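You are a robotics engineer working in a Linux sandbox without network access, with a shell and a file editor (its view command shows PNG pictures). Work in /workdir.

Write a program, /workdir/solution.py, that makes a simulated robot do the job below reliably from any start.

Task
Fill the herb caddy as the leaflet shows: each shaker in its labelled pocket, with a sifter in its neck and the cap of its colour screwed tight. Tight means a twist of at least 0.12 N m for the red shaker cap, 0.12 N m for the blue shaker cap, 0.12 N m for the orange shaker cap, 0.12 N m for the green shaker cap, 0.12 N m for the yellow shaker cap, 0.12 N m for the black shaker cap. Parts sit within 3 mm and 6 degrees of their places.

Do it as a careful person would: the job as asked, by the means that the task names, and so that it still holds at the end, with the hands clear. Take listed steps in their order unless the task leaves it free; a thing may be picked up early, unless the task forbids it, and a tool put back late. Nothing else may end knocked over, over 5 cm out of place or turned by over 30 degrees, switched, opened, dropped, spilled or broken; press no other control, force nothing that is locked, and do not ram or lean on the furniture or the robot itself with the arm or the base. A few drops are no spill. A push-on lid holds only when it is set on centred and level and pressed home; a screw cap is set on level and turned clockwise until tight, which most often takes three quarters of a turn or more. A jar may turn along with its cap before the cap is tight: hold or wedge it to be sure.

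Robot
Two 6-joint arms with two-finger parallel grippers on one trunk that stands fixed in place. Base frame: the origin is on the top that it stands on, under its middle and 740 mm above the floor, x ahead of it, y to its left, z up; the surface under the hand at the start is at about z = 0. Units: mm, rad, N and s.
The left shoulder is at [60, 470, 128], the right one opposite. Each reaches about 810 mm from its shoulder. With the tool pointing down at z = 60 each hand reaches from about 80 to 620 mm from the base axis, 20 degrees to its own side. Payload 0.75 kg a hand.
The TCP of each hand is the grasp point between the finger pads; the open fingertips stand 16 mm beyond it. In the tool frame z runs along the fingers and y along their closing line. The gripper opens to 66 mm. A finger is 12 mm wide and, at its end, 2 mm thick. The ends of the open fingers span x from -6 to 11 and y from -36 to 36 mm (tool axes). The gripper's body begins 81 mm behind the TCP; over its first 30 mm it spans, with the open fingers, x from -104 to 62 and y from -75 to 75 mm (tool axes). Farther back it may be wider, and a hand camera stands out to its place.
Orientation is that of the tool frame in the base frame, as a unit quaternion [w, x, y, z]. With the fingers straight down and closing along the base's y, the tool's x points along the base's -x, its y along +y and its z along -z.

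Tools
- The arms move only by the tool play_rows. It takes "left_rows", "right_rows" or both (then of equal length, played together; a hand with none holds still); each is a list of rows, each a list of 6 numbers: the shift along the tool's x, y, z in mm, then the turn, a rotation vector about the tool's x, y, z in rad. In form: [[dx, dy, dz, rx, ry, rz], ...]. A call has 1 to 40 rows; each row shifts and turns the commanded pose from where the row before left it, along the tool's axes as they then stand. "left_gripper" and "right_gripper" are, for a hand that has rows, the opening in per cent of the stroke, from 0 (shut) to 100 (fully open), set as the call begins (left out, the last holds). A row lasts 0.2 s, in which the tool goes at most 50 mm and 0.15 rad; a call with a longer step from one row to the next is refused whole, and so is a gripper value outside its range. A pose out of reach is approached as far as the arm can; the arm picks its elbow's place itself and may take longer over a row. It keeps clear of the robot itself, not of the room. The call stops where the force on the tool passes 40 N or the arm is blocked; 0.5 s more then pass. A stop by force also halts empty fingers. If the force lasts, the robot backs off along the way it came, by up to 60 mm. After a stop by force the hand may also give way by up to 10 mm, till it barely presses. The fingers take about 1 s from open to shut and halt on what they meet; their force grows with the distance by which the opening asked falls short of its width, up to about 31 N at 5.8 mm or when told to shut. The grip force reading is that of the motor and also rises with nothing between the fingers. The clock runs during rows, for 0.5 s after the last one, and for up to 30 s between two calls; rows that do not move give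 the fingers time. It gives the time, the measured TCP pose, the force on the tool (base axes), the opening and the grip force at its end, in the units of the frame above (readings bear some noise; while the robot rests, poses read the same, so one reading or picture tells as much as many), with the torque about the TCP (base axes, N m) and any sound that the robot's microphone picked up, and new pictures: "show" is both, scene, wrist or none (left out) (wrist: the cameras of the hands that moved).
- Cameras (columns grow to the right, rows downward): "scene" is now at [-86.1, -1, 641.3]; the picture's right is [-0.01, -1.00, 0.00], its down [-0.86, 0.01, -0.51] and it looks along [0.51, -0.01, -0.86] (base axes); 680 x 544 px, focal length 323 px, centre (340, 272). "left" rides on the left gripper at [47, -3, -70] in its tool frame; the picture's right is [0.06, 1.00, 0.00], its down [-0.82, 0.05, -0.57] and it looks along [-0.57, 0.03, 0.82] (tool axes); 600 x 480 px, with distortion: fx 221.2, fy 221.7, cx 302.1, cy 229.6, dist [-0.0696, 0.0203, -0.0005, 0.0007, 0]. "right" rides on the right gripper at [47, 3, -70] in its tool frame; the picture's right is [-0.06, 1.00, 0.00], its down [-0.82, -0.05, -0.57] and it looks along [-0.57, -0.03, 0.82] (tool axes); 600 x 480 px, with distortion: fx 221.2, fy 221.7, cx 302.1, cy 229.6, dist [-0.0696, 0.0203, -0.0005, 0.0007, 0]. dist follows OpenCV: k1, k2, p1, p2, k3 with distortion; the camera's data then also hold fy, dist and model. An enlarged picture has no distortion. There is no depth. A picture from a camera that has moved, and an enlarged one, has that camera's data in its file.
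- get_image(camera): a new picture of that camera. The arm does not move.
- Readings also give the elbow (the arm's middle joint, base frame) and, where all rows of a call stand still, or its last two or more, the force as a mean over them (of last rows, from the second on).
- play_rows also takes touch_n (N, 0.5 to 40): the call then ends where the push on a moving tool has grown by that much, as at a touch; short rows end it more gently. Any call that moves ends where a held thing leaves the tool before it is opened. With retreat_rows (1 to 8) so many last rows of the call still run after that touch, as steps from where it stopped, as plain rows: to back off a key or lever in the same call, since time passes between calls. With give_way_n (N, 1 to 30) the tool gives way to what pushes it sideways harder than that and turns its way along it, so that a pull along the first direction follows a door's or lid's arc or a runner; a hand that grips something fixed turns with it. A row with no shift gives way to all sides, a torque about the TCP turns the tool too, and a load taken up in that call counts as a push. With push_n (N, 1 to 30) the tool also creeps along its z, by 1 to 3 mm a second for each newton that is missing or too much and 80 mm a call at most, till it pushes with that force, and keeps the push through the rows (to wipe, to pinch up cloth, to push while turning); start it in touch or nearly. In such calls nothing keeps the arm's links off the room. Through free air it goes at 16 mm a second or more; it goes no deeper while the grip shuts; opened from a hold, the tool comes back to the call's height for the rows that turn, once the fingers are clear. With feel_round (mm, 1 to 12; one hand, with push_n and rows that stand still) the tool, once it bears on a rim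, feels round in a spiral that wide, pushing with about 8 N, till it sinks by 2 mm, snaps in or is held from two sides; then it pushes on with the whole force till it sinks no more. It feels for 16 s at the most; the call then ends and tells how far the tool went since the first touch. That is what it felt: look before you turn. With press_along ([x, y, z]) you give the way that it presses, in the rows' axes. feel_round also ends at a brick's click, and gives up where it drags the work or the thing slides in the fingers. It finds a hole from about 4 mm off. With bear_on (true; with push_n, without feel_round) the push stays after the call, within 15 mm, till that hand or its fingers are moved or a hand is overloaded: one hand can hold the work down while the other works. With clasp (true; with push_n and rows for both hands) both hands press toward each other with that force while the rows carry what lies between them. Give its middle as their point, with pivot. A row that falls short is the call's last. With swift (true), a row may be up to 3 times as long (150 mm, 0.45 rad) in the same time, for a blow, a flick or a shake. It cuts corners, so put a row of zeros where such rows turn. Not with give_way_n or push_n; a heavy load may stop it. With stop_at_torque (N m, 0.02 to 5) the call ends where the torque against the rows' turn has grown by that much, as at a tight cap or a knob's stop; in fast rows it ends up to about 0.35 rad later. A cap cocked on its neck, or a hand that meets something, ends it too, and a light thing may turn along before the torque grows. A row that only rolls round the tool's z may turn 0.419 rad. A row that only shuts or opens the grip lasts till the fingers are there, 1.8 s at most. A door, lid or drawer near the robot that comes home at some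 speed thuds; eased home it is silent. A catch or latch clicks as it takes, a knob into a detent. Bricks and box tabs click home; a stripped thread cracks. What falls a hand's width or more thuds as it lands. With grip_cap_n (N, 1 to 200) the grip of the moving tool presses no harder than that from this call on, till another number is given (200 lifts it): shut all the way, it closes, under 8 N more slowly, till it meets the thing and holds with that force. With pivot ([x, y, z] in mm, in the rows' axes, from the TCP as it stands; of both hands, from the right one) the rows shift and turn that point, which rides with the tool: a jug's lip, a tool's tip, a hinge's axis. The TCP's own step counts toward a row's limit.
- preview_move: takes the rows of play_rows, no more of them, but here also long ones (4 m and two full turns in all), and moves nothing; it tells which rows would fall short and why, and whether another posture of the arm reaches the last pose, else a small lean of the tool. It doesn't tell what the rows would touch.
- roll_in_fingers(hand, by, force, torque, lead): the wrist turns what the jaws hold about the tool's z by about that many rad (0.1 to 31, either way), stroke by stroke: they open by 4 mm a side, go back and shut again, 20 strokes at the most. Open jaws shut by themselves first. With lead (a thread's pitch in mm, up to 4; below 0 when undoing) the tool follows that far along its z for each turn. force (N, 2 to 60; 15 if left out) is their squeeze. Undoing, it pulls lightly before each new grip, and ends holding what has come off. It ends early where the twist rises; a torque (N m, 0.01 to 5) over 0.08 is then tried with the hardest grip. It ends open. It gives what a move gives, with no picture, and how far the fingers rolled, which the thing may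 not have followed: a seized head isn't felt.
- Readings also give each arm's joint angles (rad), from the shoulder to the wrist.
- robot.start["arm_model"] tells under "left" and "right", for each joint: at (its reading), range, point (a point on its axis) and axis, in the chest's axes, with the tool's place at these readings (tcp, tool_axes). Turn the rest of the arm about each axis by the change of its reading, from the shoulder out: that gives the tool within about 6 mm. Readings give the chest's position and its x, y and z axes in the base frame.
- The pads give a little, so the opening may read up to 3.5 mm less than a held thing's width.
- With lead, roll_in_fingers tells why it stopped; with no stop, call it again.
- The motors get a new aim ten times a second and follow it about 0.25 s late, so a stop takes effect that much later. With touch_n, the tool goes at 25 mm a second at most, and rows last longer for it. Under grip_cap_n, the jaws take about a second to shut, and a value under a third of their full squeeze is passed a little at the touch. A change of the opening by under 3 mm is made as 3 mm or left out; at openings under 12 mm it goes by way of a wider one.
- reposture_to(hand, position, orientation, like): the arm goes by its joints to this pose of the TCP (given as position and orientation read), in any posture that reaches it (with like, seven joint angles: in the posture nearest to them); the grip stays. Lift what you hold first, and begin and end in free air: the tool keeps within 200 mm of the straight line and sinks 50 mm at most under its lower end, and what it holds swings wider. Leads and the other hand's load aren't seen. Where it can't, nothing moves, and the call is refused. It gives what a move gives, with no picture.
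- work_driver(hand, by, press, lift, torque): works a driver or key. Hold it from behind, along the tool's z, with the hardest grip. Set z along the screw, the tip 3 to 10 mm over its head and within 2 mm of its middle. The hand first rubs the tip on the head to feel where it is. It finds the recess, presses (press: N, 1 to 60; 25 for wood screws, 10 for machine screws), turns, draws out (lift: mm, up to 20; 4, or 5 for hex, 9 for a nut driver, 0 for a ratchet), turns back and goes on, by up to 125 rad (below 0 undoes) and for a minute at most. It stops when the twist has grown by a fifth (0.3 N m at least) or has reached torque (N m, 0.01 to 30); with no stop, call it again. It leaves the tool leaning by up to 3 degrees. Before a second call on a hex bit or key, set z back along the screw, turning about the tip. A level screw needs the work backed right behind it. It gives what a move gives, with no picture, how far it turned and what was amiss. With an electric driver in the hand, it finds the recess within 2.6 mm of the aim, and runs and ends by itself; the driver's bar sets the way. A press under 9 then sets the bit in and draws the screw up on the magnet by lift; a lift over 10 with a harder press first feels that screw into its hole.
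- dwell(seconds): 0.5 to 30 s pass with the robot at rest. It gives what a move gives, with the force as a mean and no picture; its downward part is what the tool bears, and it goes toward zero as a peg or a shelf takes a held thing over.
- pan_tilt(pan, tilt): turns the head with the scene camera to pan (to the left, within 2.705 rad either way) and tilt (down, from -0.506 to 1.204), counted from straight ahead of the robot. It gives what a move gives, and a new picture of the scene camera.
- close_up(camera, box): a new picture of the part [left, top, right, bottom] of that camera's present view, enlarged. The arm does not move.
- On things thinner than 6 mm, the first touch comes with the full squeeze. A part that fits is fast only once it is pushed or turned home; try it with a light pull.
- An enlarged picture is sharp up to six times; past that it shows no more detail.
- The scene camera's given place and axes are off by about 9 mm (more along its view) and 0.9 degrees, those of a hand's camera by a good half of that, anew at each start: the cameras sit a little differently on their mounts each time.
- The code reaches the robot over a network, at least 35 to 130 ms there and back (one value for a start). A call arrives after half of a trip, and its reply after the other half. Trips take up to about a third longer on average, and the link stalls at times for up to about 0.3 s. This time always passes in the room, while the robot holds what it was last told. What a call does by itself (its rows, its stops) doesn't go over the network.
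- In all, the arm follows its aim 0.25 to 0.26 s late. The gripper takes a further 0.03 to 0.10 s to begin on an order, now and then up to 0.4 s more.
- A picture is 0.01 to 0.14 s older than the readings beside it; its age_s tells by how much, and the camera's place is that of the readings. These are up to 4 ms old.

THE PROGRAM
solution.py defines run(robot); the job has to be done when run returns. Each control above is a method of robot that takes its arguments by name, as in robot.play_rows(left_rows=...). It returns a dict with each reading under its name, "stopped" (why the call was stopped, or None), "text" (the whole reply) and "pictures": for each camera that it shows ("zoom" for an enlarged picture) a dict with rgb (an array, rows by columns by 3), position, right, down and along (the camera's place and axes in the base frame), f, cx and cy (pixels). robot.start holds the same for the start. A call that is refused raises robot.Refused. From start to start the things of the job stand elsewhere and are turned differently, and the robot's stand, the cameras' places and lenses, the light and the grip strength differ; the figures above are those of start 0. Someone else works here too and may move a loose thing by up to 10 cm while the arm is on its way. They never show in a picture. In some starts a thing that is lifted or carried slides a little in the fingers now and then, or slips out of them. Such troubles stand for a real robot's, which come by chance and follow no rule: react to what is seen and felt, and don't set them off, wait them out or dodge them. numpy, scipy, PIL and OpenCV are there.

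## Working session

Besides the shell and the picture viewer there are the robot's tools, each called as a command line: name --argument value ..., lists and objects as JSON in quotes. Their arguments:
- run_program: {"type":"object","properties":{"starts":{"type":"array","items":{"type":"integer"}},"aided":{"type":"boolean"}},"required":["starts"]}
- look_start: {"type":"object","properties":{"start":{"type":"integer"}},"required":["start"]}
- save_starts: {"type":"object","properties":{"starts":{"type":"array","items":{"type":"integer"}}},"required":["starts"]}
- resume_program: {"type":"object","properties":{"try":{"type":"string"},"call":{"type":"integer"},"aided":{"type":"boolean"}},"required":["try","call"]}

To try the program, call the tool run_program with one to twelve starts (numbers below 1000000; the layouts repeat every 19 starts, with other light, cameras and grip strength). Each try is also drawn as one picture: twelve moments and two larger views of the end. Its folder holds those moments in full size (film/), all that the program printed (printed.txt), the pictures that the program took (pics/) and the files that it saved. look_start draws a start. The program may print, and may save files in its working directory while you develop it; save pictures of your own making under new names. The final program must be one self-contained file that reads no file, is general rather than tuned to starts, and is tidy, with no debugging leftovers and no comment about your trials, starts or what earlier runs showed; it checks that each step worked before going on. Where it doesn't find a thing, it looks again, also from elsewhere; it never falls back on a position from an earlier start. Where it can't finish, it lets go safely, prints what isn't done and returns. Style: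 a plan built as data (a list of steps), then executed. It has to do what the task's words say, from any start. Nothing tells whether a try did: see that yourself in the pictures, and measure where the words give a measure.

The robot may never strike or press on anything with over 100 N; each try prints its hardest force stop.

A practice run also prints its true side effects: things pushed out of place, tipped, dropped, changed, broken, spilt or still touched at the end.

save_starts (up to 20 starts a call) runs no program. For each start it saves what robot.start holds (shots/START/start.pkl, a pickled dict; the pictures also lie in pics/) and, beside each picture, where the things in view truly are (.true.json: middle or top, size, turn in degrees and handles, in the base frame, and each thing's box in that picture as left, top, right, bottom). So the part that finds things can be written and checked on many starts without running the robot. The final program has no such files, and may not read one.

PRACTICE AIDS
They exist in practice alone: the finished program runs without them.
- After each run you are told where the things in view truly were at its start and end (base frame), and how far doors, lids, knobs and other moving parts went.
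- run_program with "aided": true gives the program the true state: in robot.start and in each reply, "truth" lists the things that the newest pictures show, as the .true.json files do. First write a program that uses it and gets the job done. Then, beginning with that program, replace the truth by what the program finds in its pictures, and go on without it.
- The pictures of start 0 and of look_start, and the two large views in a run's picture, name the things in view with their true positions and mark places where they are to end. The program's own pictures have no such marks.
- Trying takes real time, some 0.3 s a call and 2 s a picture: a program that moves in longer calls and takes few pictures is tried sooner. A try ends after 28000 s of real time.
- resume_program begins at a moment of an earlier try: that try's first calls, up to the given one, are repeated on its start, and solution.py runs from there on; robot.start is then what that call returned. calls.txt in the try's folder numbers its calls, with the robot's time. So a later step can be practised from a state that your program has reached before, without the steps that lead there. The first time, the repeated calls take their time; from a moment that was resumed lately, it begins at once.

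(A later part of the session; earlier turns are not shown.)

```bash
cd /workdir && cat src/p6_job.py; cat dev/head.py dev/e18.py dev/full.py dev/sub.py dev/sum.sh
```

```text
# ------------------------------------------------------------------ the job

# Each part's way in: how far above its place the last look is taken, the rim is met and nothing can catch
# any more; and how far past its place it is pressed.
Entry = namedtuple("Entry", "view rim inside press")
ENTRIES = {"shaker": Entry(40.0, 20.5, 17.0, 3.0), "sifter": Entry(32.0, 6.0, 3.2, 4.0),
           "cap": Entry(35.0, 14.0, 10.0, 4.0)}
EASY_REACH, WORKING_REACH, LONGEST_SLIDE = 549.0, 557.0, 42.0
# Twists as the wrist reads them, its own friction included; 0.12 N m is asked for.
FIRM, TIGHT = 0.18, 0.3
# How far the wrist rolls, and how far a tight cap is turned back to square its shaker in the pocket.
WRIST_STOP, POCKET_PLAY = 2.85, 0.125


def sits(thing, place):
    """Whether a thing, as it is seen, stands level at this place and not above it."""
    return (apart(thing.pose[:3, 3], place[:3, 3]) < (6 if thing.kind == "cap" else 4.5)
            and thing.pose[2, 3] < place[2, 3] + 3.5 and slant_of(thing.pose) < 0.14)


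class Job(Hands):
    """The steps of the plan; each can be called again after a trouble."""

    def __init__(self, robot):
        super().__init__(robot)
        self.slid = np.zeros(3)
        self.doubted = None
        self.tight = set()

    def reach_to(self, places):
        """How far the nearer arm has to reach to each place."""
        return np.min([arm.chain.radius(places) for arm in self.arms], 0)

    # -- the caddy

    def best_slide(self):
        """The shift over bare table that brings the caddy's open pockets within easy reach."""
        pockets = np.array([self.pocket(colour)[:3, 3] for colour in POCKETS if colour not in self.tight])
        ring = grid(*[np.linspace(-half - 7, half + 7, 25) for half in CADDY_HALF])
        ring = carried(self.caddy, at_height(np.vstack([ring[0], ring[-1], ring[:, 0], ring[:, -1]]), 0))
        eye = self.overview.camera[:3, 3]

        def cost(shift):
            swept = np.vstack([ring + shift, ring + shift / 2])
            swept = swept[np.minimum(self.caddy_gap(swept), self.caddy_gap(swept + (eye - swept) * CADDY_TOP / eye[2])) > 4]
            blocked = shift.any() and not self.bare(swept).all()
            return 10 * max(self.reach_to(pockets + shift).max() - EASY_REACH, 0) + np.linalg.norm(shift) + 1e4 * blocked

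        shifts = at_height(grid(np.arange(-42, 1, 3), np.arange(-42, 43, 3)).reshape(-1, 2), 0)
        return min((shift for shift in shifts if np.linalg.norm(self.slid + shift) <= LONGEST_SLIDE), key=cost)

    def draw_caddy_near(self):
        """Slides the caddy a little, if a pocket is beyond both arms' reach, by a wall or a shaker in it."""
        if all(self.reach_to(self.pocket(colour)[:3, 3]) < WORKING_REACH for colour in POCKETS if colour not in self.tight):
            return
        shift = self.best_slide()
        if np.linalg.norm(shift) < 5:
            return
        if ("shaker", "red") in self.seated:
            handle = standing((*POCKETS["red"], POCKET_FLOOR + GRASPS["shaker"].height))
        else:
            handle = standing((*np.mean([POCKETS["red"], POCKETS["black"]], 0), CADDY_TOP - 13 + TIP))
        arm = self.use(self.nearer_arm(carried(self.caddy, handle[:3, 3])))
        own = min((0, np.pi), key=lambda own: abs(arm.chain.roll_for(self.caddy[:3, 3], yaw_of(self.caddy) + own)))
        handle = handle @ pointing_down(3 * heading(own), own)
        for height in (SAFE_HEIGHT + 20, handle[2, 3] + 30):
            arm.travel(raised(self.caddy @ handle, height), SAFE_HEIGHT, 56)
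            self.check_caddy(arm)
        arm.move(self.caddy @ handle, speed=12)
        arm.grip(0)
        if not 33 < arm.opening < 46:
            raise Trouble("the fingers did not close on the caddy")
        before, tool = self.caddy, arm.tool
        lead = shift
        for _ in range(5):
            arm.move(shifted(tool, lead), speed=5, free=False)
            left = shift - at_height(arm.tool[:3, 3] - tool[:3, 3], 0)
            if left @ shift < 2.5 * np.linalg.norm(shift):
                break
            lead = lead + 0.7 * left
        self.caddy = shifted(before, at_height(arm.tool[:3, 3] - tool[:3, 3], 0))
        self.slid += at_height(self.caddy[:3, 3] - before[:3, 3], 0)
        self.let_go(arm)
        self.check_caddy(arm)

    # -- bringing a part

    def locate(self, kind, colour):
        """The loose things that can serve as this part; looks again, then from the hands, if there is none."""
        colour = None if kind == "sifter" else colour
        for look in (list, self.survey, self.search):
            look()
            things = [thing for thing in self.loose if thing[:2] == (kind, colour)]
            if things:
                return things
        raise Trouble(f"no {kind} is to be found")

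    def fetch(self, kind, colour):
        """Takes a part into a hand that reaches its pocket, by way of the table if it lies too far off."""
        self.draw_caddy_near()
        pocket = self.pocket(colour)[:3, 3]
        able = [arm for arm in self.arms if arm.chain.radius(pocket) < WORKING_REACH] or [self.nearer_arm(pocket)]

        def taker(thing):
            arms = [arm for arm in able if arm.chain.radius(place_of(thing)) < PICKING_REACH]
            return min(arms or self.arms, key=lambda arm: arm.chain.radius(place_of(thing)))

        holder = next((arm for arm in self.arms if arm.held), None)
        if holder is None:
            things = self.locate(kind, colour)
            takers = [taker(thing) for thing in things]
            thing = min(things, key=lambda thing: (slant_of(thing.pose) > 0.1, taker(thing) not in able,
                                                   -takers.count(taker(thing)), apart(place_of(thing), pocket)))
            holder = taker(thing)
            self.pick(holder, thing)
        for _ in range(3):
            if holder in able and not askew(holder.held):
                return self.use(holder)
            thing = self.set_down(holder, self.arms)
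            holder = taker(thing)
            self.pick(holder, thing)
        raise Trouble(f"the {kind} cannot be brought to its place")

    # -- putting it in

    def seat_for(self, kind, colour):
        if kind == "shaker":
            return self.pocket(colour)
        return standing(carried(self.caddy @ self.seated["shaker", colour], NECK * UP))

    def note_shaker(self, colour, seen):
        """Keeps where a shaker stands, as far as its pocket's play allows."""
        seat = inverse(self.caddy) @ seen
        place = POCKETS[colour] + np.clip(seat[:2, 3] - POCKETS[colour], -2.5, 2.5)
        self.seated["shaker", colour] = standing(at_height(place, POCKET_FLOOR), yaw_of(seat))

    def check_shaker(self, arm, colour):
        """Measures where a shaker stands in its pocket, if enough of it shows."""
        shaker = self.caddy @ self.seated["shaker", colour]
        view = self.towards(arm, arm.look(carried(shaker, 1.2 * body_of("shaker"))), shaker[:3, 3])
        fit = find_near(view, "shaker", colour, shaker, 2, IN_POCKET)
        if fit is not None:
            self.note_shaker(colour, fit.pose)

    def insert(self, arm, colour):
        """Lowers the held part into its place, and keeps hold of it."""
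        kind = arm.held.kind
        place = self.seat_for(kind, colour)
        yaw = self.carry(arm, place, ENTRIES[kind].view, place[:3, 3] - self.caddy[:3, 3])
        for attempt in range(5):
            self.check_caddy(arm)
            if kind != "shaker":
                self.check_shaker(arm, colour)
            if not self.check_held(arm) or askew(arm.held):
                raise Trouble(f"the {kind} does not sit well in the fingers")
            place = self.seat_for(kind, colour)
            if self.lower(arm, place, self.wind_up(arm) if kind == "cap" else yaw, feel=attempt > 1):
                self.seated[kind, colour] = inverse(self.caddy) @ standing(place[:3, 3], yaw_of(arm.tool @ arm.held.pose))
                return
            arm.relax()
            arm.move(raised(arm.tool, self.holding(arm, place, yaw, ENTRIES[kind].view)[2, 3]), speed=10, free=False)
            arm.move(self.holding(arm, place, yaw, ENTRIES[kind].view))
        raise Trouble(f"the {kind} does not go in")

    def lower(self, arm, place, yaw, feel):
        """Centres the held part over the rim and lets it in, if need be by feeling round; True if it is home."""
        entry = ENTRIES[arm.held.kind]

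        def height():
            return (arm.tool @ arm.held.pose)[2, 3] - place[2, 3]

        def below(level):
            return height() < level and apart((arm.tool @ arm.held.pose)[:3, 3], place[:3, 3]) < 6

        hover = arm.over(self.holding(arm, place, yaw, entry.rim), 5)
        arm.move(hover, speed=10)
        arm.settle(hover, arm.held.pose[:3, 3], level=0.6)
        for depth in (1, 3, 5.5):
            if not below(entry.inside):
                arm.dip(height() - entry.inside + depth)
        if feel and not below(entry.inside):
            arm.let_feel(arm.rows([STILL] * 3, push_n=10, feel_round=3))
            arm.relax()
        if not below(entry.inside):
            return False
        if height() > 7:
            arm.move(arm.over(self.holding(arm, place, yaw), 3), speed=6, free=False)
        arm.dip(min(height(), 6) + entry.press)
        if arm.held.kind != "shaker":
            self.check_held(arm)
        return below(3.5) and slant_of(arm.tool @ arm.held.pose) < 0.12

    def confirm(self, arm, kind, colour):
        """Looks whether a part that has been let go sits in its place, and gives its pose.

        After a second look in vain the part is taken out again or, if it is not seen, counts as loose;
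        only a cap that was felt to be tight is left as it is.
        """
        caddy = self.fit_caddy(arm, arm.look(), on_table(self.caddy), NEAR_BY)
        self.caddy = self.caddy if caddy is None else caddy
        place = self.caddy @ self.seated[kind, colour]
        seen = self.sight(arm, Thing(kind, colour, place), 10, STANDING)
        again, self.doubted = self.doubted == (kind, colour), None
        if seen and sits(seen, place):
            if kind == "shaker":
                self.note_shaker(colour, seen.pose)
            return seen.pose
        if not again:
            self.doubted = kind, colour
            self.seek_caddy(arm)
        elif colour in self.tight:
            return place
        else:
            del self.seated[kind, colour]
            if seen:
                self.pick(arm, seen._replace(colour=None if kind == "sifter" else colour))
        raise Trouble(f"the {kind} does not sit in its place")

    def put_in(self, kind, colour):
        if (kind, colour) not in self.seated:
            arm = self.fetch(kind, colour)
            self.insert(arm, colour)
            self.let_go(arm)
        else:
            arm = self.hover_over(colour)
        self.confirm(arm, kind, colour)

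    def hover_over(self, colour):
        pocket = self.pocket(colour)[:3, 3]
        arm = self.use(self.nearer_arm(pocket))
        roll = np.clip(arm.chain.roll_for(pocket, bearing(pocket - self.caddy[:3, 3])), -FULL_ROLL, FULL_ROLL)
        yaw = bearing(pocket - arm.chain.shoulder) + roll
        arm.travel(pointing_down(at_height(pocket, SAFE_HEIGHT), yaw), SAFE_HEIGHT, STROKE)
        return arm

    # -- screwing a cap

    def wind_up(self, arm):
        """Rolls the free hand back as far as it goes; gives its heading."""
        arm.roll(-FULL_ROLL - arm.wrist, 0.35)
        return yaw_of(arm.tool)

    def nip_up(self, arm):
        """Turns on in small steps, reading the twist at rest; True once it is well over what is asked."""
        firm = 0
        for step in range(16):
            if arm.wrist > WRIST_STOP + 0.06 or step > 5 and not firm:
                break
            arm.roll(0.025, 0.025)
            firm += arm.twist > FIRM
            if firm >= (2 if arm.twist > TIGHT else 8):
                return True
        return False

    def twist(self, arm, colour):
        """Turns a gripped cap until it is tight or the wrist can go no farther, and lets go of it."""
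        start, seat = arm.wrist, self.seated["cap", colour]
        for _ in range(5):
            if arm.wrist > WRIST_STOP - 0.05 or not fingers_on(arm, "cap"):
                break
            arm.roll(min(3.8, WRIST_STOP - arm.wrist), 0.1, THREAD_PITCH, stop_at_torque=0.1)
            if (arm.reply["stopped"] or arm.twist > FIRM) and self.nip_up(arm):
                self.tight.add(colour)
                arm.roll(-POCKET_PLAY, 0.05)
                break
        sunk = np.inf if colour in self.tight else THREAD_PITCH * (arm.wrist - start) / (2 * np.pi)
        self.seated["cap", colour] = shifted(seat, -min(sunk, seat[2, 3] - POCKET_FLOOR - SCREWED_DOWN) * UP)
        self.let_go(arm, STROKE)

    def screw_on(self, colour):
        if ("cap", colour) not in self.seated:
            arm = self.fetch("cap", colour)
            self.insert(arm, colour)
            arm.held = None
            self.twist(arm, colour)
        else:
            arm = self.hover_over(colour)
        for _ in range(4):
            seen = self.confirm(arm, "cap", colour)
            if colour in self.tight:
                return
            self.close_on(arm, Thing("cap", colour, standing(seen[:3, 3])), self.wind_up(arm))
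            self.twist(arm, colour)
        raise Trouble("the cap does not get tight")

    # -- troubles and the end

    def recover(self, afresh):
        """Frees the hands and looks at everything anew; a thing still held is set down only to start afresh."""
        for arm in self.arms:
            if arm.held and fingers_on(arm, arm.held.kind):
                arm.move(raised(arm.tool, SAFE_HEIGHT - TIP + arm.load[:, 2].max()), speed=20, free=False)
            else:
                self.let_go(arm)
        self.survey()
        if afresh:
            self.clear_hands()

    def clear_hands(self):
        """Leaves both hands empty and clear of the work."""
        for arm in self.arms:
            if arm.held:
                self.set_down(arm, [arm])
            self.park(arm)


ORDER = ("orange", "red", "green", "blue", "black", "yellow")
Step = namedtuple("Step", "words action arguments")
PLAN = ([Step("find the caddy and its parts", Job.survey, ())]
        + [Step(f"calibrate the {side} arm", Job.calibrate, (side,)) for side in ("right", "left")]
        + [Step("look for any part that the head did not find", Job.search, ())]
        + [Step(f"stand the {colour} shaker in its pocket", Job.put_in, ("shaker", colour)) for colour in ORDER]
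        + [Step(f"put a sifter in the {colour} shaker", Job.put_in, ("sifter", colour)) for colour in ORDER]
        + [Step(f"screw the {colour} cap tight", Job.screw_on, (colour,)) for colour in ORDER]
        + [Step("clear the hands", Job.clear_hands, ())])
ATTEMPTS = 7


def carry_out(job, step):
    """Tries a step, again after each trouble; True once it has worked."""
    for attempt in range(ATTEMPTS):
        try:
            if attempt:
                job.recover(afresh=attempt > 1)
            step.action(job, *step.arguments)
            return True
        except (Trouble, job.robot.Refused) as trouble:
            print(f"{step.words}: {trouble}")
    return False


def run(robot):
    job = Job(robot)
    for number, step in enumerate(PLAN):
        if not carry_out(job, step):
            carry_out(job, PLAN[-1])
            print("Not done: " + "; ".join(step.words for step in PLAN[number:-1]))
            return
    print("The caddy is filled.")
# ---- dev only
import sys, pickle, time as _time
np.set_printoptions(precision=1, suppress=True, linewidth=200)
class Rec:
    def __init__(s, robot):
        s._r=robot; s.start=robot.start; s.Refused=robot.Refused; s.n=0; s.truth=robot.start.get('truth'); s.t=0; s.log=open('moves.txt','w',buffering=1); s.jl=open('joints.pkl','wb')
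    def __getattr__(s,name):
        f=getattr(s._r,name)
        def g(**k):
            if s.n>1800: raise SystemExit('call cap')
            r=f(**k); s.n+=1
            if name in('get_image','close_up') and k['camera']!='scene' and s.n<40:
                print('keys',[a for a in r if 'joint' in a],file=s.log)
            if r.get('truth'):
                s.truth=r['truth']
            s.t=r.get('time',s.t)
            side=k.get('hand') or ('left' if 'left_rows' in k else 'right' if 'right_rows' in k else None)
            if side and name!='preview_move':
                rows=k.get(side+'_rows',[]); o={a:b for a,b in k.items() if not a.endswith('_rows') and a not in('hand','position','orientation','like')}
                snd=[(a,b) for a,b in r.items() if 'sound' in a or 'heard' in a]
                print(s.n,s.t,name[:4],side,len(rows),o,r[side+'_position'],'q7',r[side+'_joint angles'][6],'F',r[side+'_wrist_force'],'Mz',r[side+'_moment'][2],'op',r[side+'_opening'],r[side+'_grasp_force'],r['stopped'] or '',snd or '',file=s.log)
                if 'feel_round' in k: print('    FEEL',s.n,[l for l in r['text'].split('\n') if 'touch' in l or 'felt' in l][:1])
                if r['stopped'] and 'stop_at_torque' not in k or snd: print('    !!',s.n,r['stopped'],snd)
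            return r
        return g
def tr(robot,name): return [t for t in (robot.truth or []) if name in t['name']]
def deg(a): return np.round(np.degrees(a),2)
def ps(T): return '%s y%.1f t%.1f'%(T[:3,3],np.degrees(yaw_of(T)),np.degrees(tilt_of(T)))
def err(a,T): return np.round(way_between(T,a.tool)*[1,1,1,57.3,57.3,57.3],1)
def dump_state(b,name,step=None):
    robot=ROBOT
    d={k:v for k,v in b.__dict__.items() if k not in('robot','arms','loose','overview')}; d['mistaken']=[tuple(t) for t in d['mistaken']]; d['bumps']=[tuple(t) for t in d['bumps']]
    d=dict(own=d,step=step,call=robot.n+robot.base,start={k:v for k,v in robot.start0.items() if k!='truth'},loose=[tuple(t) for t in b.loose],overview=b.overview and {**b.overview.__dict__,'maps':{},'image':b.overview.image.astype('f2')},
           arms=[dict(errors=a.chain.errors,aim=a.aim,lag=a.lag,lost=a.lost,held=a.held and tuple(a.held),gains=a.gains,joints=a.joints,opening=a.opening) for a in b.arms])
    pickle.dump(d,open(name+'.pkl','wb'))
def load_state(robot,path):
    d=pickle.load(open(path,'rb')); robot.start=robot.start0=d['start']; b=Job(robot); robot.base=d.get('call',0)
    b.__dict__.update(d.get('own') or {k:d[k] for k in('levelling','caddy','seated')}); b.loose=[Thing(*t) for t in d['loose']]; b.mistaken=[Thing(*t) for t in b.mistaken]; b.bumps=[Post(*t) for t in b.bumps]
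    b.overview=View.__new__(View); b.overview.__dict__.update(d['overview']); b.overview.image=b.overview.image.astype('f4')
    for a,x in zip(b.arms,d['arms']):
        a.chain.errors=x.pop('errors'); h=x.pop('held'); a.__dict__.update(x); a.held=h and Thing(*h)
    return b,d.get('step')
def _save_fit(view,kind,colour,guess,within,doubt,f):
    pickle.dump(dict(kind=kind,colour=colour,guess=guess,within=within,doubt=doubt,fit=f and tuple(f),view={**view.__dict__,'maps':{},'image':view.image.clip(0,255).astype('u1'),'clear':view.clear.astype('u1')}),open('fit_%04d_%s.pkl'%(ROBOT.n,kind),'wb'))
def _wrap():
    global find_near,find_tipped
    inner=find_near; inner2=find_tipped; last=[None]
    def find_tipped(view,kind,colour,guess,within,doubt):
        f=inner2(view,kind,colour,guess,within,doubt)
        if f is not last[0]: print('        tipped','%s s%.2f n%d'%(way_between(guess,f.pose)*[1,1,1,57.3,57.3,57.3],f.seen,f.count))
        return f
    def find_near(view,kind,colour,guess,within,doubt):
        f=last[0]=inner(view,kind,colour,guess,within,doubt)
        if kind!='caddy' or f is None:
            print('      see',kind,colour,'w%d'%within,'NONE' if f is None else '%s s%.2f n%d'%(way_between(guess,f.pose)*[1,1,1,57.3,57.3,57.3],f.seen,f.count),'#%d'%ROBOT.n)
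            if f is None or f.seen<.62 or np.linalg.norm(way_between(guess,f.pose)[:3])>(3 if within<10 else 12): _save_fit(view,kind,colour,guess,within,doubt,f)
        return f
    def trace_(cls,name,after=None):
        fn=getattr(cls,name)
        def w(self,*a,**k):
            n=ROBOT.n; old=copy.copy(self.__dict__); r=fn(self,*a,**k)
            print('   ',name,after(self,old,r,*a) if after else '','#%d-%d'%(n,ROBOT.n)); return r
        setattr(cls,name,w)
    trace_(Bench,'check_caddy',lambda s,o,r,a:way_between(o['caddy'],s.caddy)[[0,1,2,5]]*[1,1,1,57.3])
    trace_(Bench,'seek_caddy',lambda s,o,r,a:ps(s.caddy))
    trace_(Bench,'check_held',lambda s,o,r,a:ps(a.held.pose)+' p%.0f'%np.degrees(pitch_of(a.held.pose)))
    trace_(Bench,'search',lambda s,o,r:s.missing())
    trace_(Bench,'survey',lambda s,o,r:(s.missing(),[(t.kind,t.colour,str(place_of(t)),round(np.degrees(slant_of(t.pose)))) for t in s.loose if slant_of(t.pose)>.04]))
    trace_(Bench,'examine',lambda s,o,r,a,t:(str(place_of(r[0])),'slant %.0f'%np.degrees(slant_of(r[0].pose))))
    trace_(Hands,'turning_place',lambda s,o,r,a:r)
    trace_(Hands,'touch_down',lambda s,o,r,a,t:(str(place_of(r)),'slant %.0f'%np.degrees(slant_of(r.pose)),'pitch %.0f'%np.degrees(pitch_of(a.held.pose)),str(err(a,t))))
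    trace_(Hands,'pick',lambda s,o,r,a,t:(a.side,t.kind,t.colour,ps(t.pose),a.opening))
    trace_(Hands,'set_down',lambda s,o,r,*a:ps(r.pose))
    trace_(Job,'best_slide',lambda s,o,r:(r,s.reach_to(np.array([s.pocket(c)[:3,3] for c in POCKETS])).max(),s.reach_to(np.array([s.pocket(c)[:3,3]+r for c in POCKETS])).max()))
    trace_(Job,'lower',lambda s,o,r,a,p,y:(r,str(way_between(p,a.tool@a.held.pose)[:5]*[1,1,1,57,57]),'r%.0f'%a.chain.radius(p[:3,3])))
    trace_(Arm,'dip',lambda s,o,r,d:('%.1f'%d,str((s.tool-s.chain.true_pose(o['joints']))[:3,3]),s.reply[s.side+'_wrist_force']))
    trace_(Job,'twist',lambda s,o,r,a,c:('TIGHT' if c in s.tight else 'loose','%.2f'%a.wrist))
    trace_(Job,'confirm',lambda s,o,r,a,k,c:ps(inverse(s.pocket(c))@r))
_wrap()
def _wrap2():
    inner=Arm.rows
    def rows(self,rows,opening=None,**o):
        before=self.joints.copy(); r=inner(self,rows,opening,**o); s=self.side
        pickle.dump(dict(n=ROBOT.n,side=s,aim=self.aim.copy(),before=before,joints=self.joints.copy(),lag=self.lag.copy(),lost=self.lost,held=self.held and self.held.kind,rows=len(rows),o=o,stopped=r['stopped'],
            F=r[s+'_wrist_force'],M=r[s+'_moment'],J=self.chain.forward(self.joints)[1],T=self.chain.forward(self.joints)[0],raw=np.array(r[s+'_joint angles'])[JOINTS],read=read_pose(r,s),Traw=self.chain.forward(np.array(r[s+'_joint angles'])[JOINTS])[0],elbow=r[s+'_elbow']),ROBOT.jl); ROBOT.jl.flush()
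        return r
    Arm.rows=rows
_wrap2()
def begin(robot):
    global ROBOT
    ROBOT=Rec(robot); ROBOT.start0=ROBOT.start; ROBOT.base=0; sys.stdout=open('out.txt','w',buffering=1); return ROBOT
def go(job,first=0,last=99):
    t0=_time.time()
    for i,step in list(enumerate(PLAN))[first:last]:
        print('STEP',i,step.words,'call',ROBOT.n+ROBOT.base,'t',ROBOT.t,'real %.0f'%(_time.time()-t0))
        if i: dump_state(job,'state_%02d'%i,i)
        if not carry_out(job,step):
            print('FAILED',step.words); carry_out(job,PLAN[-1]); return
        if i==0: print('  caddy',ps(job.caddy),'loose',len(job.loose))
    dump_state(job,'state_end',i+1); print('DONE call',ROBOT.n+ROBOT.base,'t',ROBOT.t,'real %.0f'%(_time.time()-t0))
# dev only: lets parts fall at random moments while they are carried
def run(robot):
    robot=begin(robot); job=Job(robot)
    rng=np.random.default_rng(int(robot.start['pictures']['scene']['rgb'].astype(int).sum())%100000)
    st=dict(left=None,count=0)
    inner=Arm.rows; pick=Hands.pick
    def pk(self,arm,thing):
        st['left']=None; pick(self,arm,thing)
        if st['count']<4 and rng.random()<.17: st['left']=int(rng.uniform(0,48))
    def rows(self,rows,opening=None,**o):
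        if self.held and st['left'] is not None and not o and opening is None:
            k=st['left']
            if k<len(rows):
                st['left']=None; st['count']+=1
                if k: inner(self,rows[:k])
                print('DROP',self.held.kind,self.held.colour,(self.tool@self.held.pose)[:3,3],'gap %.0f'%job.caddy_gap(self.tool[:3,3]),'#%d'%ROBOT.n)
                inner(self,rows[k:k+2],self.opening+7); r=inner(self,[STILL],0)
                r['stopped']='dev: the held thing left the tool'; return r
            st['left']-=len(rows)
        return inner(self,rows,opening,**o)
    Hands.pick=pk; Arm.rows=rows
    go(job)
def run(robot):
    robot=begin(robot); go(Job(robot))
def sub(p,*prs):
    p='/workdir/'+p; s=open(p).read()
    for a,b in zip(prs[::2],prs[1::2]):
        assert a in s,a
        s=s.replace(a,b)
    open(p,'w').write(s)
def between(p,a,b,new):
    p='/workdir/'+p; s=open(p).read(); i=s.index(a); j=s.index(b,i) if b else len(s)
    open(p,'w').write(s[:i]+new+s[j:])
#!/bin/bash
# short account of each try of a run
for d in /workdir/runs/$1_*; do echo "== ${d##*/}"; grep -v '^    \|^STEP\|^  caddy' $d/out.txt | cut -c1-170 | uniq -c | sed 's/^ *1 //' ; grep '!!' $d/out.txt | cut -c1-${2:-130} | head -12; done
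```

```bash
cd /workdir && ls runs | tail -12; dev/sum.sh 045 2>&1 | cut -c1-150 | head -150
```

```text
042_start211
043_start211
044_start192
044_start211
045_start132
045_start133
045_start134
045_start137
045_start138
045_start139
045_start140
045_start141
== 045_start132
DROP shaker red [279.8  10.9  36.2] gap -38 #114
stand the red shaker in its pocket: the shaker has left the fingers
put a sifter in the orange shaker: the part has gone from under the hand
DROP sifter None [ 175.4 -218.7   26.3] gap 183 #471
put a sifter in the yellow shaker: the right arm was stopped: dev: the held thing left the tool
DROP cap yellow [352.4  93.1  84.8] gap -44 #872
DONE call 909 t 1456.7 real 1825
== 045_start133
DROP cap red [277.6  93.  107.2] gap -20 #489
screw the red cap tight: the left arm was stopped: dev: the held thing left the tool
DONE call 797 t 1247.3 real 1575
== 045_start134
DROP shaker red [ 301.6 -162.8   37.6] gap 78 #107
stand the red shaker in its pocket: the right arm was stopped: dev: the held thing left the tool
DROP shaker red [395.5  41.4  44.5] gap -36 #153
stand the red shaker in its pocket: the left arm was stopped: dev: the held thing left the tool
DROP shaker blue [321.1 244.7  37.1] gap 81 #230
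stand the blue shaker in its pocket: the left arm was stopped: dev: the held thing left the tool
      2 stand the black shaker in its pocket: the shaker does not go in
DROP shaker black [ 13.4 178.9  24.5] gap 199 #531
put a sifter in the yellow shaker: the left arm was stopped: stopped in row 29 (left hand): the held thing left the tool; the commanded pose is now th
DONE call 1259 t 1983.2 real 2348
    !! 464 stopped in row 3 (left hand): it sank and bears again, or is held from two sides; the commanded pose is now the measure
    !! 479 stopped in row 3 (left hand): it sank and bears again, or is held from two sides; the commanded pose is now the measure
    !! 767 stopped in row 29 (left hand): the held thing left the tool; the commanded pose is now the measured one []
== 045_start137
DROP shaker blue [154.9  69.    0.8] gap 79 #178
DROP shaker black [282.6  12.9  32.2] gap -51 #226
stand the yellow shaker in its pocket: the part has gone from under the hand
DROP shaker yellow [361.7 261.3  36.1] gap 133 #330
stand the yellow shaker in its pocket: the left arm was stopped: dev: the held thing left the tool
stand the yellow shaker in its pocket: the shaker is not where it was
DROP sifter None [  79.2 -267.5   14.1] gap 217 #519
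put a sifter in the blue shaker: the right arm was stopped: dev: the held thing left the tool
DONE call 1052 t 1666.7 real 2068
    !! 266 stopped in row 3 (right hand): it sank and bears again, or is held from two sides; the commanded pose is now the measur
== 045_start138
calibrate the right arm: the right hand does not see the caddy where it was
stand the red shaker in its pocket: the shaker is not where it was
DROP shaker red [333.   49.4  28.8] gap -37 #184
stand the red shaker in its pocket: the shaker has left the fingers
DROP sifter None [ 256.2 -249.2   26.9] gap 129 #430
put a sifter in the blue shaker: the right arm was stopped: dev: the held thing left the tool
DROP cap orange [155.7 -32.7  47.7] gap 62 #528
screw the orange cap tight: the left arm was stopped: dev: the held thing left the tool
DROP cap blue [232.1 -65.3  97.3] gap 9 #750
screw the blue cap tight: the right arm was stopped: dev: the held thing left the tool
screw the blue cap tight: the cap does not go in
DONE call 1074 t 1798.7 real 2260
== 045_start139
stand the blue shaker in its pocket: the left arm was stopped: stopped in row 31 (left hand): the held thing left the tool; the commanded pose is now 
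stand the blue shaker in its pocket: the shaker does not sit well in the fingers
DROP shaker black [234.2 148.9  45. ] gap 37 #271
stand the black shaker in its pocket: the left arm was stopped: dev: the held thing left the tool
stand the black shaker in its pocket: the part has gone from under the hand
stand the black shaker in its pocket: the shaker is not where it was
stand the black shaker in its pocket: the part has gone from under the hand
stand the black shaker in its pocket: the shaker is not where it was
DROP sifter None [386.3  57.   90.2] gap -43 #687
put a sifter in the yellow shaker: the sifter has left the fingers
put a sifter in the yellow shaker: the sifter is not where it was
put a sifter in the yellow shaker: the part has gone from under the hand
put a sifter in the yellow shaker: the fingers did not close on the sifter
put a sifter in the yellow shaker: the sifter is not where it was
put a sifter in the yellow shaker: the left arm was stopped: stopped in row 20 (left hand): the force on the tool passed its limit at 58 N (the readin
put a sifter in the yellow shaker: the sifter is not where it was
FAILED put a sifter in the yellow shaker
    !! 173 stopped in row 31 (left hand): the held thing left the tool; the commanded pose is now the measured one []
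    !! 472 stopped in row 5 (left hand): the force on the tool passed its limit at 45 N (the readings are from after the stop); th
    !! 794 stopped in row 20 (left hand): the force on the tool passed its limit at 58 N (the readings are from after the stop); t
== 045_start140
stand the orange shaker in its pocket: the shaker does not go in
DROP shaker green [145.6 -60.6  70.8] gap 32 #249
stand the green shaker in its pocket: the left arm was stopped: dev: the held thing left the tool
DROP shaker green [363.4 -34.8  52.9] gap -37 #274
stand the green shaker in its pocket: the right arm was stopped: dev: the held thing left the tool
stand the green shaker in its pocket: the shaker does not sit well in the fingers
stand the green shaker in its pocket: the shaker is not where it was
DROP cap orange [268.9 115.4 100.8] gap 3 #672
screw the orange cap tight: the left arm was stopped: dev: the held thing left the tool
DROP cap blue [228.9  69.1 114.6] gap -44 #903
screw the blue cap tight: the cap has left the fingers
screw the blue cap tight: the cap does not sit well in the fingers
screw the blue cap tight: the left arm was stopped: stopped in row 7 (left hand): the force on the tool passed its limit at 47 N (the readings are fro
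screw the blue cap tight: the left arm was stopped: stopped in row 7 (left hand): the force on the tool passed its limit at 65 N (the readings are fro
screw the blue cap tight: the left arm was stopped: stopped in row 7 (left hand): the force on the tool passed its limit at 40 N (the readings are fro
screw the blue cap tight: the left arm was stopped: stopped in row 7 (left hand): the force on the tool passed its limit at 47 N (the readings are fro
screw the blue cap tight: the left arm was stopped: stopped in row 8 (left hand): the force on the tool passed its limit at 48 N (the readings are fro
FAILED screw the blue cap tight
clear the hands: the left arm was stopped: stopped in row 3 (left hand): the force on the tool passed its limit at 52 N (the readings are from after t
clear the hands: the left arm was stopped: stopped in row 8 (left hand): the force on the tool passed its limit at 47 N (the readings are from after t
clear the hands: the left arm was stopped: stopped in row 8 (left hand): the force on the tool passed its limit at 48 N (the readings are from after t
    !! 1022 stopped in row 7 (left hand): the force on the tool passed its limit at 47 N (the readings are from after the stop); t
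    !! 1034 stopped in row 7 (left hand): the force on the tool passed its limit at 65 N (the readings are from after the stop); t
    !! 1046 stopped in row 7 (left hand): the force on the tool passed its limit at 40 N (the readings are from after the stop); t
    !! 1058 stopped in row 7 (left hand): the force on the tool passed its limit at 47 N (the readings are from after the stop); t
    !! 1070 stopped in row 8 (left hand): the force on the tool passed its limit at 48 N (the readings are from after the stop); t
    !! 1072 stopped in row 3 (left hand): the force on the tool passed its limit at 52 N (the readings are from after the stop); t
    !! 1085 stopped in row 8 (left hand): the force on the tool passed its limit at 47 N (the readings are from after the stop); t
    !! 1098 stopped in row 8 (left hand): the force on the tool passed its limit at 48 N (the readings are from after the stop); t
== 045_start141
stand the orange shaker in its pocket: the shaker is not where it was
stand the black shaker in its pocket: the shaker does not sit well in the fingers
stand the black shaker in its pocket: the shaker does not go in
DROP sifter None [310.6 153.2  97.2] gap -12 #463
put a sifter in the blue shaker: the left arm was stopped: dev: the held thing left the tool
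DROP sifter None [327.5 159.1  97.1] gap -4 #489
put a sifter in the blue shaker: the left arm was stopped: dev: the held thing left the tool
put a sifter in the yellow shaker: the part has gone from under the hand
put a sifter in the yellow shaker: the fingers did not close on the sifter
      2 put a sifter in the yellow shaker: the sifter is not where it was
put a sifter in the yellow shaker: the part has gone from under the hand
      2 put a sifter in the yellow shaker: the sifter is not where it was
FAILED put a sifter in the yellow shaker
```

```bash
cd /workdir && sed -n 1,90p runs/045_start140/out.txt | cut -c1-170; sed -n '/^7[0-9] /p;/^6[0-9] /p' runs/045_start140/moves.txt | cut -c1-200
```

```text
STEP 0 find the caddy and its parts call 0 t 0 real 0
  caddy [297.5  25.2   0. ] y170.4 t0.0 loose 18
STEP 1 calibrate the right arm call 8 t 8.4 real 98
STEP 2 calibrate the left arm call 32 t 74.4 real 135
STEP 3 look for any part that the head did not find call 58 t 117.7 real 164
STEP 4 stand the orange shaker in its pocket call 58 t 117.7 real 164
      see shaker orange w20 [ 5.2  1.3  3.2 -0.1 -0.2 -0.1] s0.82 n91 #63
    examine ('[ 396.7 -323.5   42.9]', 'slant 0') #62-63
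      see shaker orange w8 [ 0.6  0.2 -0.5  0.   0.  -0. ] s0.85 n94 #65
    pick ('right', 'shaker', 'orange', '[ 391.5 -324.8    2.7] y8.4 t0.1', 41.3) #58-68
    check_caddy [ 0.8 -1.5 -0.6  0.1] #70-71
      see shaker orange w8 [-1.2 -0.9 -2.8 -0.7 -0.1  0. ] s0.78 n62 #72
    check_held [ 3.   1.1 60.7] y90.0 t0.8 p-0 #71-72
    dip ('8.0', '[-0.3 -0.9 -8.1]', [-1.5, -6.3, -1.0]) #75-76
    dip ('9.0', '[-0.  -0.7 -8.5]', [-1.0, -2.5, 0.6]) #77-78
    lower (np.False_, '[-0.2 -1.3  6.  -0.  -0.3]', 'r490') #72-78
    check_caddy [ 0.2 -0.1  0.1  0. ] #81-82
      see shaker orange w8 [-0.1 -0.3 -0.7 -0.3 -0.1  0.2] s0.84 n65 #83
    check_held [ 2.9  1.4 61.4] y89.8 t1.2 p-1 #82-83
    dip ('9.0', '[-0.  -0.6 -8.1]', [-1.6, -4.0, 0.7]) #87-88
    dip ('9.0', '[-0.2 -1.1 -8.1]', [-1.8, -4.0, 0.7]) #89-90
    lower (np.False_, '[-0.1 -1.7  5.7  0.2 -0.1]', 'r490') #83-90
    check_caddy [-0.2  0.1  0.1  0.1] #93-94
      see shaker orange w8 [ 0.   0.2  0.2  0.1 -0.  -0.2] s0.75 n58 #95
    check_held [ 3.   1.2 61.2] y90.0 t1.1 p-1 #94-95
    dip ('10.2', '[ 0.3 -0.3 -8.6]', [-0.3, -0.8, 0.9]) #100-101
    dip ('3.7', '[-0.1 -0.  -2.4]', [-0.8, -1.9, 0.3]) #101-102
    dip ('9.0', '[-0.2 -0.8 -8.6]', [-1.4, -2.9, 0.4]) #103-104
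    lower (np.False_, '[ 0.1 -1.9  5.1 -0.2 -0.3]', 'r490') #95-104
    check_caddy [ 0.3 -0.8 -0.2  0. ] #107-108
      see shaker orange w8 [-0.2 -0.2 -1.2 -0.1 -0.3  0.1] s0.74 n59 #109
    check_held [ 2.9  1.4 62.5] y89.9 t1.3 p-1 #108-109
    dip ('8.4', '[ 0.  -0.3 -8.5]', [-2.5, -5.4, -0.9]) #113-114
    dip ('9.0', '[-0.2 -1.1 -8.4]', [-2.5, -5.2, -0.5]) #115-116
    lower (np.False_, '[-0.7 -1.7  4.4 -0.4 -0.4]', 'r489') #109-116
    check_caddy [-0.5  0.3 -0.1  0.1] #119-120
      see shaker orange w8 [ 0.1 -0.1  0.7 -0.2  0.1  0. ] s0.78 n62 #121
    check_held [ 3.   1.5 61.8] y89.9 t1.4 p-1 #120-121
    dip ('10.9', '[ 0.1 -0.4 -9.8]', [0.1, -1.0, 1.3]) #123-124
    dip ('3.1', '[ 0.3  0.7 -0.3]', [-0.6, 2.2, 2.1]) #124-125
    dip ('9.0', '[-0.2 -0.8 -8. ]', [-0.7, -2.4, 0.5]) #126-127
    lower (np.False_, '[-0.1 -1.4  5.8  0.1 -0.3]', 'r489') #121-127
stand the orange shaker in its pocket: the shaker does not go in
    survey ([], []) #134-140
    check_caddy [ 0.8 -1.6 -0.8 -0. ] #143-144
      see shaker orange w8 [-0.   0.1  0.1  0.1  0.  -0.1] s0.81 n63 #145
    check_held [ 2.9  1.4 61.7] y90.0 t1.3 p-1 #144-145
    dip ('9.4', '[-0.2 -0.4 -8.8]', [0.0, 0.7, 1.6]) #146-147
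    dip ('9.0', '[-0.1 -0.6 -0.7]', [-4.3, -10.1, 9.8]) #148-149
    lower (np.False_, '[ 0.3 -0.2 13.4  0.9 -0. ]', 'r489') #145-149
    check_caddy [0.1 0.2 0.3 0. ] #152-153
      see shaker orange w8 [ 0.1  0.2  0.3  0.4 -0.1 -0.2] s0.79 n63 #154
    check_held [ 3.   1.2 61.4] y90.2 t1.0 p-1 #153-154
    dip ('9.8', '[ 0.2 -0.4 -9.1]', [-0.7, -2.7, 0.7]) #159-160
    dip ('9.0', '[ 0.   0.3 -0. ]', [-4.5, -12.4, 9.5]) #161-162
    lower (np.False_, '[ 1.2  1.3 14.9  0.9 -0. ]', 'r489') #154-162
    check_caddy [ 0.  -0.   0.1 -0. ] #165-166
      see shaker orange w8 [-0.1 -0.3 -0.8 -0.4 -0.2  0.1] s0.76 n61 #167
    check_held [ 3.   1.5 62.2] y90.1 t1.4 p-1 #166-167
    dip ('9.1', '[-0.4 -0.4 -8.5]', [-1.6, -4.0, 0.7]) #168-169
    dip ('9.0', '[-0.1 -0.9 -1.2]', [-4.2, -11.5, 9.2]) #170-171
    lower (np.False_, '[-0.6 -0.1 12.7  0.4  0.2]', 'r489') #167-171
    check_caddy [-0.3 -0.3 -0.1 -0. ] #174-175
      see shaker orange w8 [ 0.1 -0.1  0.6 -0.3  0.1  0.1] s0.76 n59 #176
    check_held [ 3.1  1.6 61.6] y90.0 t1.6 p-1 #175-176
    dip ('9.1', '[ 0.2 -0.3 -8. ]', [-0.5, -2.5, 0.2]) #181-182
    dip ('3.0', '[-0.1  0.6 -0.9]', [-0.8, 0.0, 1.0]) #182-183
    dip ('9.0', '[-0.  -1.2 -7.8]', [-1.0, -3.2, 0.5]) #184-185
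    lower (np.False_, '[ 0.  -2.   5.6 -0.2 -0.3]', 'r488') #176-185
    check_caddy [ 0.3 -0.6  0.1  0.1] #188-189
      see shaker orange w8 [ 0.   0.1  0.   0.1 -0.  -0.1] s0.77 n60 #190
    check_held [ 3.1  1.5 61.5] y90.1 t1.5 p-1 #189-190
    dip ('10.7', '[-0.4 -0.4 -8.4]', [0.4, -0.1, 1.5]) #191-192
    dip ('4.3', '[ 0.2 -0.2 -2.4]', [-1.2, -3.3, -0.8]) #192-193
    dip ('5.9', '[-0.2 -0.5 -4.1]', [-0.2, -1.5, 0.7]) #194-195
    lower (True, '[-0.3 -1.2 -1.2 -0.1 -0.2]', 'r488') #190-195
      see shaker orange w10 [ 0.4  0.6  1.9  0.1  0.  -0.8] s0.89 n99 #200
    confirm [-0.3 -0.7  1.9] y-90.8 t0.2 #198-200
STEP 5 stand the red shaker in its pocket call 200 t 308.0 real 399
      see shaker red w20 [ 2.8  1.4  3.3 -0.  -0.2  0.4] s0.90 n101 #203
    examine ('[ 393.8 -179.4   42.8]', 'slant 0') #202-203
      see shaker red w8 [ 0.3 -0.   0.3  0.  -0.1 -0.4] s0.91 n100 #205
    pick ('right', 'shaker', 'red', '[ 391.1 -180.8    2.5] y85.2 t0.2', 41.3) #200-209
    check_caddy [ 0.3  1.5  0.7 -0. ] #211-212
      see shaker red w8 [ 0.1 -0.7 -1.3 -1.   0.1 -0.6] s0.84 n70 #213
    check_held [ 1.6 -0.7 60. ] y0.6 t1.2 p1 #212-213
    dip ('7.9', '[ 0.1 -0.4 -5.6]', [-2.3, -5.5, 1.6]) #217-218
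    dip ('4.3', '[ 0.  -0.1 -0.1]', [-1.8, -4.4, 5.2]) #218-219
    dip ('6.7', '[ 0.1 -0.  -0.1]', [-0.5, -2.3, 8.5]) #219-220
    lower (False, '[ 0.1  0.2 18.1  0.1 -0.2]', 'r507') #213-220
60 126.0 play left 33 {} [305.0, 404.7, 221.4] q7 -0.019 F [6.6, -2.2, 2.5] Mz -0.02 op 65.9 0.0  
61 126.8 repo right 0 {} [291.8, -396.1, 221.1] q7 0.052 F [-4.7, -1.4, -1.8] Mz 0.0 op 65.9 0.0  
62 130.4 play right 15 {'right_gripper': 90.9090909090909} [387.6, -322.3, 129.0] q7 -1.246 F [-6.1, -3.0, -0.7] Mz 0.01 op 59.9 0.1  
64 131.6 play right 2 {'right_gripper': 90.9090909090909} [392.0, -320.6, 102.7] q7 -1.248 F [0.7, 0.6, 2.9] Mz 0.03 op 59.9 0.1  
66 133.5 play right 6 {} [393.7, -320.1, 63.0] q7 -1.248 F [1.1, 1.3, 3.4] Mz 0.05 op 59.9 0.0  
67 135.2 play right 1 {'right_gripper': 0.0} [393.2, -320.6, 61.6] q7 -1.244 F [-1.7, -0.2, 2.9] Mz -0.02 op 41.3 29.8  
68 136.4 play right 3 {} [392.3, -320.4, 75.1] q7 -1.244 F [0.5, 0.5, -6.2] Mz -0.03 op 41.3 29.6  
69 137.2 repo right 0 {} [392.0, -320.7, 75.5] q7 -1.244 F [-2.4, -1.1, -1.6] Mz -0.04 op 41.3 29.8  
70 145.2 play right 37 {} [214.4, -11.3, 108.6] q7 -1.679 F [-1.6, -6.6, -1.8] Mz 0.0 op 41.3 29.9  
73 146.8 play right 3 {} [217.2, -10.7, 95.2] q7 -1.691 F [4.0, 12.1, -0.8] Mz -0.01 op 41.3 29.7  
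74 147.8 play right 2 {} [218.7, -10.8, 95.2] q7 -1.682 F [-0.1, 1.1, -1.7] Mz 0.02 op 41.3 29.8  
75 148.7 play right 2 {} [217.6, -10.8, 95.3] q7 -1.689 F [1.1, 3.2, -1.1] Mz -0.01 op 41.3 29.7  
76 149.9 play right 3 {} [217.2, -11.9, 87.4] q7 -1.689 F [-1.5, -6.3, -1.0] Mz 0.0 op 41.3 30.4  
77 151.3 play right 4 {} [217.4, -12.4, 85.8] q7 -1.689 F [-1.8, -4.6, 13.8] Mz -0.06 op 41.3 30.0  
78 152.5 play right 3 {} [217.4, -13.0, 77.4] q7 -1.688 F [-1.0, -2.5, 0.6] Mz 0.01 op 41.3 29.7  
79 153.5 play right 2 {} [217.2, -13.2, 77.5] q7 -1.688 F [-1.6, -2.9, -2.5] Mz -0.03 op 41.3 30.0  
```

```bash
cd /workdir && awk '/^STEP 8 /,/^STEP 9 /' runs/045_start134/out.txt | grep -v 'see \|check_caddy' | cut -c1-170 | head -120
```

```text
STEP 8 stand the black shaker in its pocket call 319 t 501.8 real 557
    examine ('[ 392.3 -244.1   41.3]', 'slant 0') #321-322
    pick ('right', 'shaker', 'black', '[ 392.5 -244.7    1.8] y3.3 t0.1', 41.3) #319-328
    check_held [ 3.   0.7 58.5] y0.5 t0.6 p-0 #330-331
    touch_down ('[169.6   6.1  37.1]', 'slant 0', 'pitch -0', '[-0.4  1.  -0.2  0.3 -0.   0.2]') #331-333
    set_down [169.6   6.3   0. ] y90.2 t0.0 #328-336
    examine ('[170.    7.6  37.6]', 'slant 0') #340-341
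    pick ('left', 'shaker', 'black', '[169.6   6.3   0. ] y90.2 t0.0', 41.3) #336-347
        tipped [-2.8  0.1 -0.6 -1.8  0.5  1.2] s0.66 n54
    check_held [ 4.1 -2.8 60.1] y178.8 t1.4 p1 #350-351
    dip ('13.4', '[ 0.1 -0.4  0.1]', [-8.2, 12.4, 19.7]) #360-361
    dip ('15.5', '[ -1.2  -0.7 -17.8]', [-1.8, 3.4, 3.7]) #361-362
    dip ('9.0', '[ 0.1  0.  -0.1]', [-5.4, 9.1, 17.9]) #363-364
    lower (np.False_, '[-1.  -0.9 11.3  0.1 -1. ]', 'r505') #351-364
    check_held [ 4.8 -1.3 62.3] y179.7 t1.1 p1 #368-369
    dip ('3.3', '[-0.1 -0.2 -4.8]', [-0.9, 2.8, 1.0]) #378-379
    dip ('9.0', '[ 0.  -0.  -0.1]', [-4.9, 8.7, 11.6]) #380-381
    lower (np.False_, '[ 0.2 -0.3  9.3  0.1 -0.3]', 'r505') #369-381
    check_held [ 4.9 -1.2 60.6] y179.6 t1.7 p1 #385-386
    dip ('8.2', '[-0.4  0.5 -8.7]', [-4.5, 6.6, -0.7]) #390-391
    dip ('9.0', '[-0.1 -0.1  0. ]', [-1.7, 5.3, 11.5]) #392-393
    lower (np.False_, '[-0.1  0.1 10.5  0.4 -0.5]', 'r505') #386-393
    check_held [ 4.  -0.3 63.6] y179.9 t2.2 p1 #397-398
    dip ('8.8', '[ 0.5  0.3 -7. ]', [2.0, -2.2, 2.7]) #400-401
    dip ('3.8', '[ 0.3 -0.  -2.2]', [0.4, 0.4, 2.3]) #401-402
    dip ('9.0', '[ 0.1 -0.1  0.1]', [-6.7, 11.7, 10.6]) #403-404
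    lower (np.False_, '[1.2 0.1 7.6 0.2 0.2]', 'r505') #398-404
    check_held [ 3.9 -0.4 63.5] y-179.8 t2.1 p1 #408-409
    dip ('7.9', '[ 0.3 -0.  -5. ]', [0.7, 0.4, 1.6]) #412-413
    dip ('4.9', '[ 0.   0.3 -3. ]', [2.1, -2.4, 1.4]) #413-414
    dip ('9.0', '[ 0.1 -0.2 -0. ]', [-4.9, 8.8, 7.5]) #415-416
    lower (np.False_, '[ 0.9 -0.5  7.7 -0.4  0.7]', 'r505') #409-416
stand the black shaker in its pocket: the shaker does not go in
    survey ([], []) #423-429
    check_held [ 0.5  0.2 71.5] y-179.3 t3.2 p3 #433-434
    dip ('9.0', '[-0.4  0.3 -3.6]', [-0.1, -1.7, 9.8]) #440-441
    dip ('7.4', '[-1.2 -0.3 -0.4]', [-0.2, -2.2, 11.0]) #441-442
    dip ('9.5', '[-0.1 -0.  -0.1]', [-3.5, 4.2, 9.5]) #442-443
    lower (False, '[-1.7 -1.3 20.9 -0.1  0.3]', 'r505') #434-443
    check_held [ 0.3  1.5 72.2] y179.6 t3.5 p3 #447-448
    dip ('10.8', '[-0.9 -0.6 -6.4]', [-2.5, 3.6, 4.0]) #450-451
    dip ('6.4', '[-0.1 -0.6  0. ]', [-2.0, 2.0, 8.7]) #451-452
    dip ('8.9', '[-0.8 -0.4 -0.4]', [-3.9, 6.5, 8.0]) #452-453
    lower (False, '[-1.6 -1.1 20.  -0.3  0.2]', 'r505') #448-453
    check_held [ 0.7  2.8 72.9] y179.6 t3.8 p2 #457-458
    dip ('9.5', '[-0.3  0.1 -5.7]', [-1.4, 0.7, 3.5]) #460-461
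    dip ('5.8', '[-0.1 -0.1 -0.2]', [-0.8, 3.1, 7.6]) #461-462
    dip ('8.1', '[ 0.1 -0.4 -0. ]', [-5.3, 10.2, 6.6]) #462-463
    FEEL 464 ['the left tool went since the first touch: [-3.9, 0.9, -5.4]']
    !! 464 stopped in row 3 (left hand): it sank and bears again, or is held from two sides; the commanded pose is now the measured one []
    dip ('9.0', '[-0.1 -0.  -0. ]', [-4.5, 7.4, 8.7]) #466-467
    lower (np.False_, '[-4.9 -2.2 13.6 -0.7  0.2]', 'r505') #458-467
    check_held [ 3.2  3.7 71.6] y178.9 t3.6 p-1 #471-472
    dip ('9.8', '[-0.7 -0.8 -7. ]', [0.0, -1.1, 2.2]) #475-476
    dip ('4.8', '[-0.3 -0.1 -0.3]', [-1.0, 0.8, 1.0]) #476-477
    dip ('7.0', '[-0.3 -0.1 -0.7]', [-3.9, 5.4, 4.8]) #477-478
    FEEL 479 ['the left tool went since the first touch: [-7.1, -0.3, -5.3]']
    !! 479 stopped in row 3 (left hand): it sank and bears again, or is held from two sides; the commanded pose is now the measured one []
    lower (False, '[-9.5 -1.1 12.3  1.   0. ]', 'r505') #472-480
    check_held [ 4.6  3.  68. ] y180.0 t4.4 p-3 #484-485
    dip ('10.3', '[-0.4 -0.5 -5.6]', [-5.4, 9.0, 3.7]) #488-489
    dip ('6.7', '[ 0.  -0.3  0.1]', [-6.1, 9.8, 7.2]) #489-490
    dip ('9.3', '[ 0.1 -0.2 -0.2]', [-4.8, 8.6, 7.6]) #490-491
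    FEEL 492 ['the left tool went since the first touch: [-7.2, 1.4, -4.7]']
    lower (False, '[-8.4  0.6 15.9  1.3  0.1]', 'r505') #485-493
stand the black shaker in its pocket: the shaker does not go in
    survey ([], []) #500-506
    check_held [ 4.5  3.  68.5] y-179.7 t4.5 p-3 #508-509
    touch_down ('[179.   91.4  37.5]', 'slant 1', 'pitch -3', '[-1.1 -2.9  5.3 -1.2 -0.2  0.4]') #509-511
    set_down [179.2  90.6   0. ] y90.4 t0.0 #506-514
    examine ('[176.9  76.7  25.7]', 'slant 119') #518-519
    pick ('left', 'shaker', 'black', '[179.2  90.6   0. ] y90.4 t0.0', 41.3) #516-525
    turning_place (array([ 45., 180.,   0.]), -0.05164253229776339) #525-525
    check_held [ 45.8   0.  -17.9] y-0.3 t56.3 p-124 #527-528
DROP shaker black [ 13.4 178.9  24.5] gap 199 #531
    touch_down ('[ 45.5 177.9  21.3]', 'slant 90', 'pitch -124', '[ 0.4 -2.  -2.4 -0.1 -0.2  0.3]') #529-533
    check_held [39.  -0.5 37.5] y0.2 t48.4 p-48 #542-543
    touch_down ('[ 45.4 180.3  37.2]', 'slant 1', 'pitch -48', '[ 0.4  0.3  0.6  0.1 -0.3  0. ]') #544-546
    set_down [ 45.6 180.    0. ] y-4.0 t0.0 #525-549
    examine ('[ 45.5 180.5  37.3]', 'slant 0') #551-552
    pick ('left', 'shaker', 'black', '[ 45.6 180.    0. ] y-4.0 t0.0', 41.3) #549-557
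        tipped [ 0.1 -0.8  0.  -0.6 -0.5  0.2] s0.64 n47
    check_held [ 2.1  0.1 57.1] y-90.2 t0.9 p1 #560-561
    dip ('10.0', '[-0.7  0.3 -9.5]', [-3.0, 3.9, -0.8]) #564-565
    dip ('8.1', '[-0.5  0.4 -5.3]', [-5.0, 9.9, 3.9]) #566-567
    lower (True, '[-0.3  0.1 -0.2  0.5 -0. ]', 'r506') #561-567
    confirm [ 0.2 -0.1 -1.8] y90.1 t0.1 #570-572
STEP 9 stand the yellow shaker in its pocket call 572 t 884.5 real 1033
```

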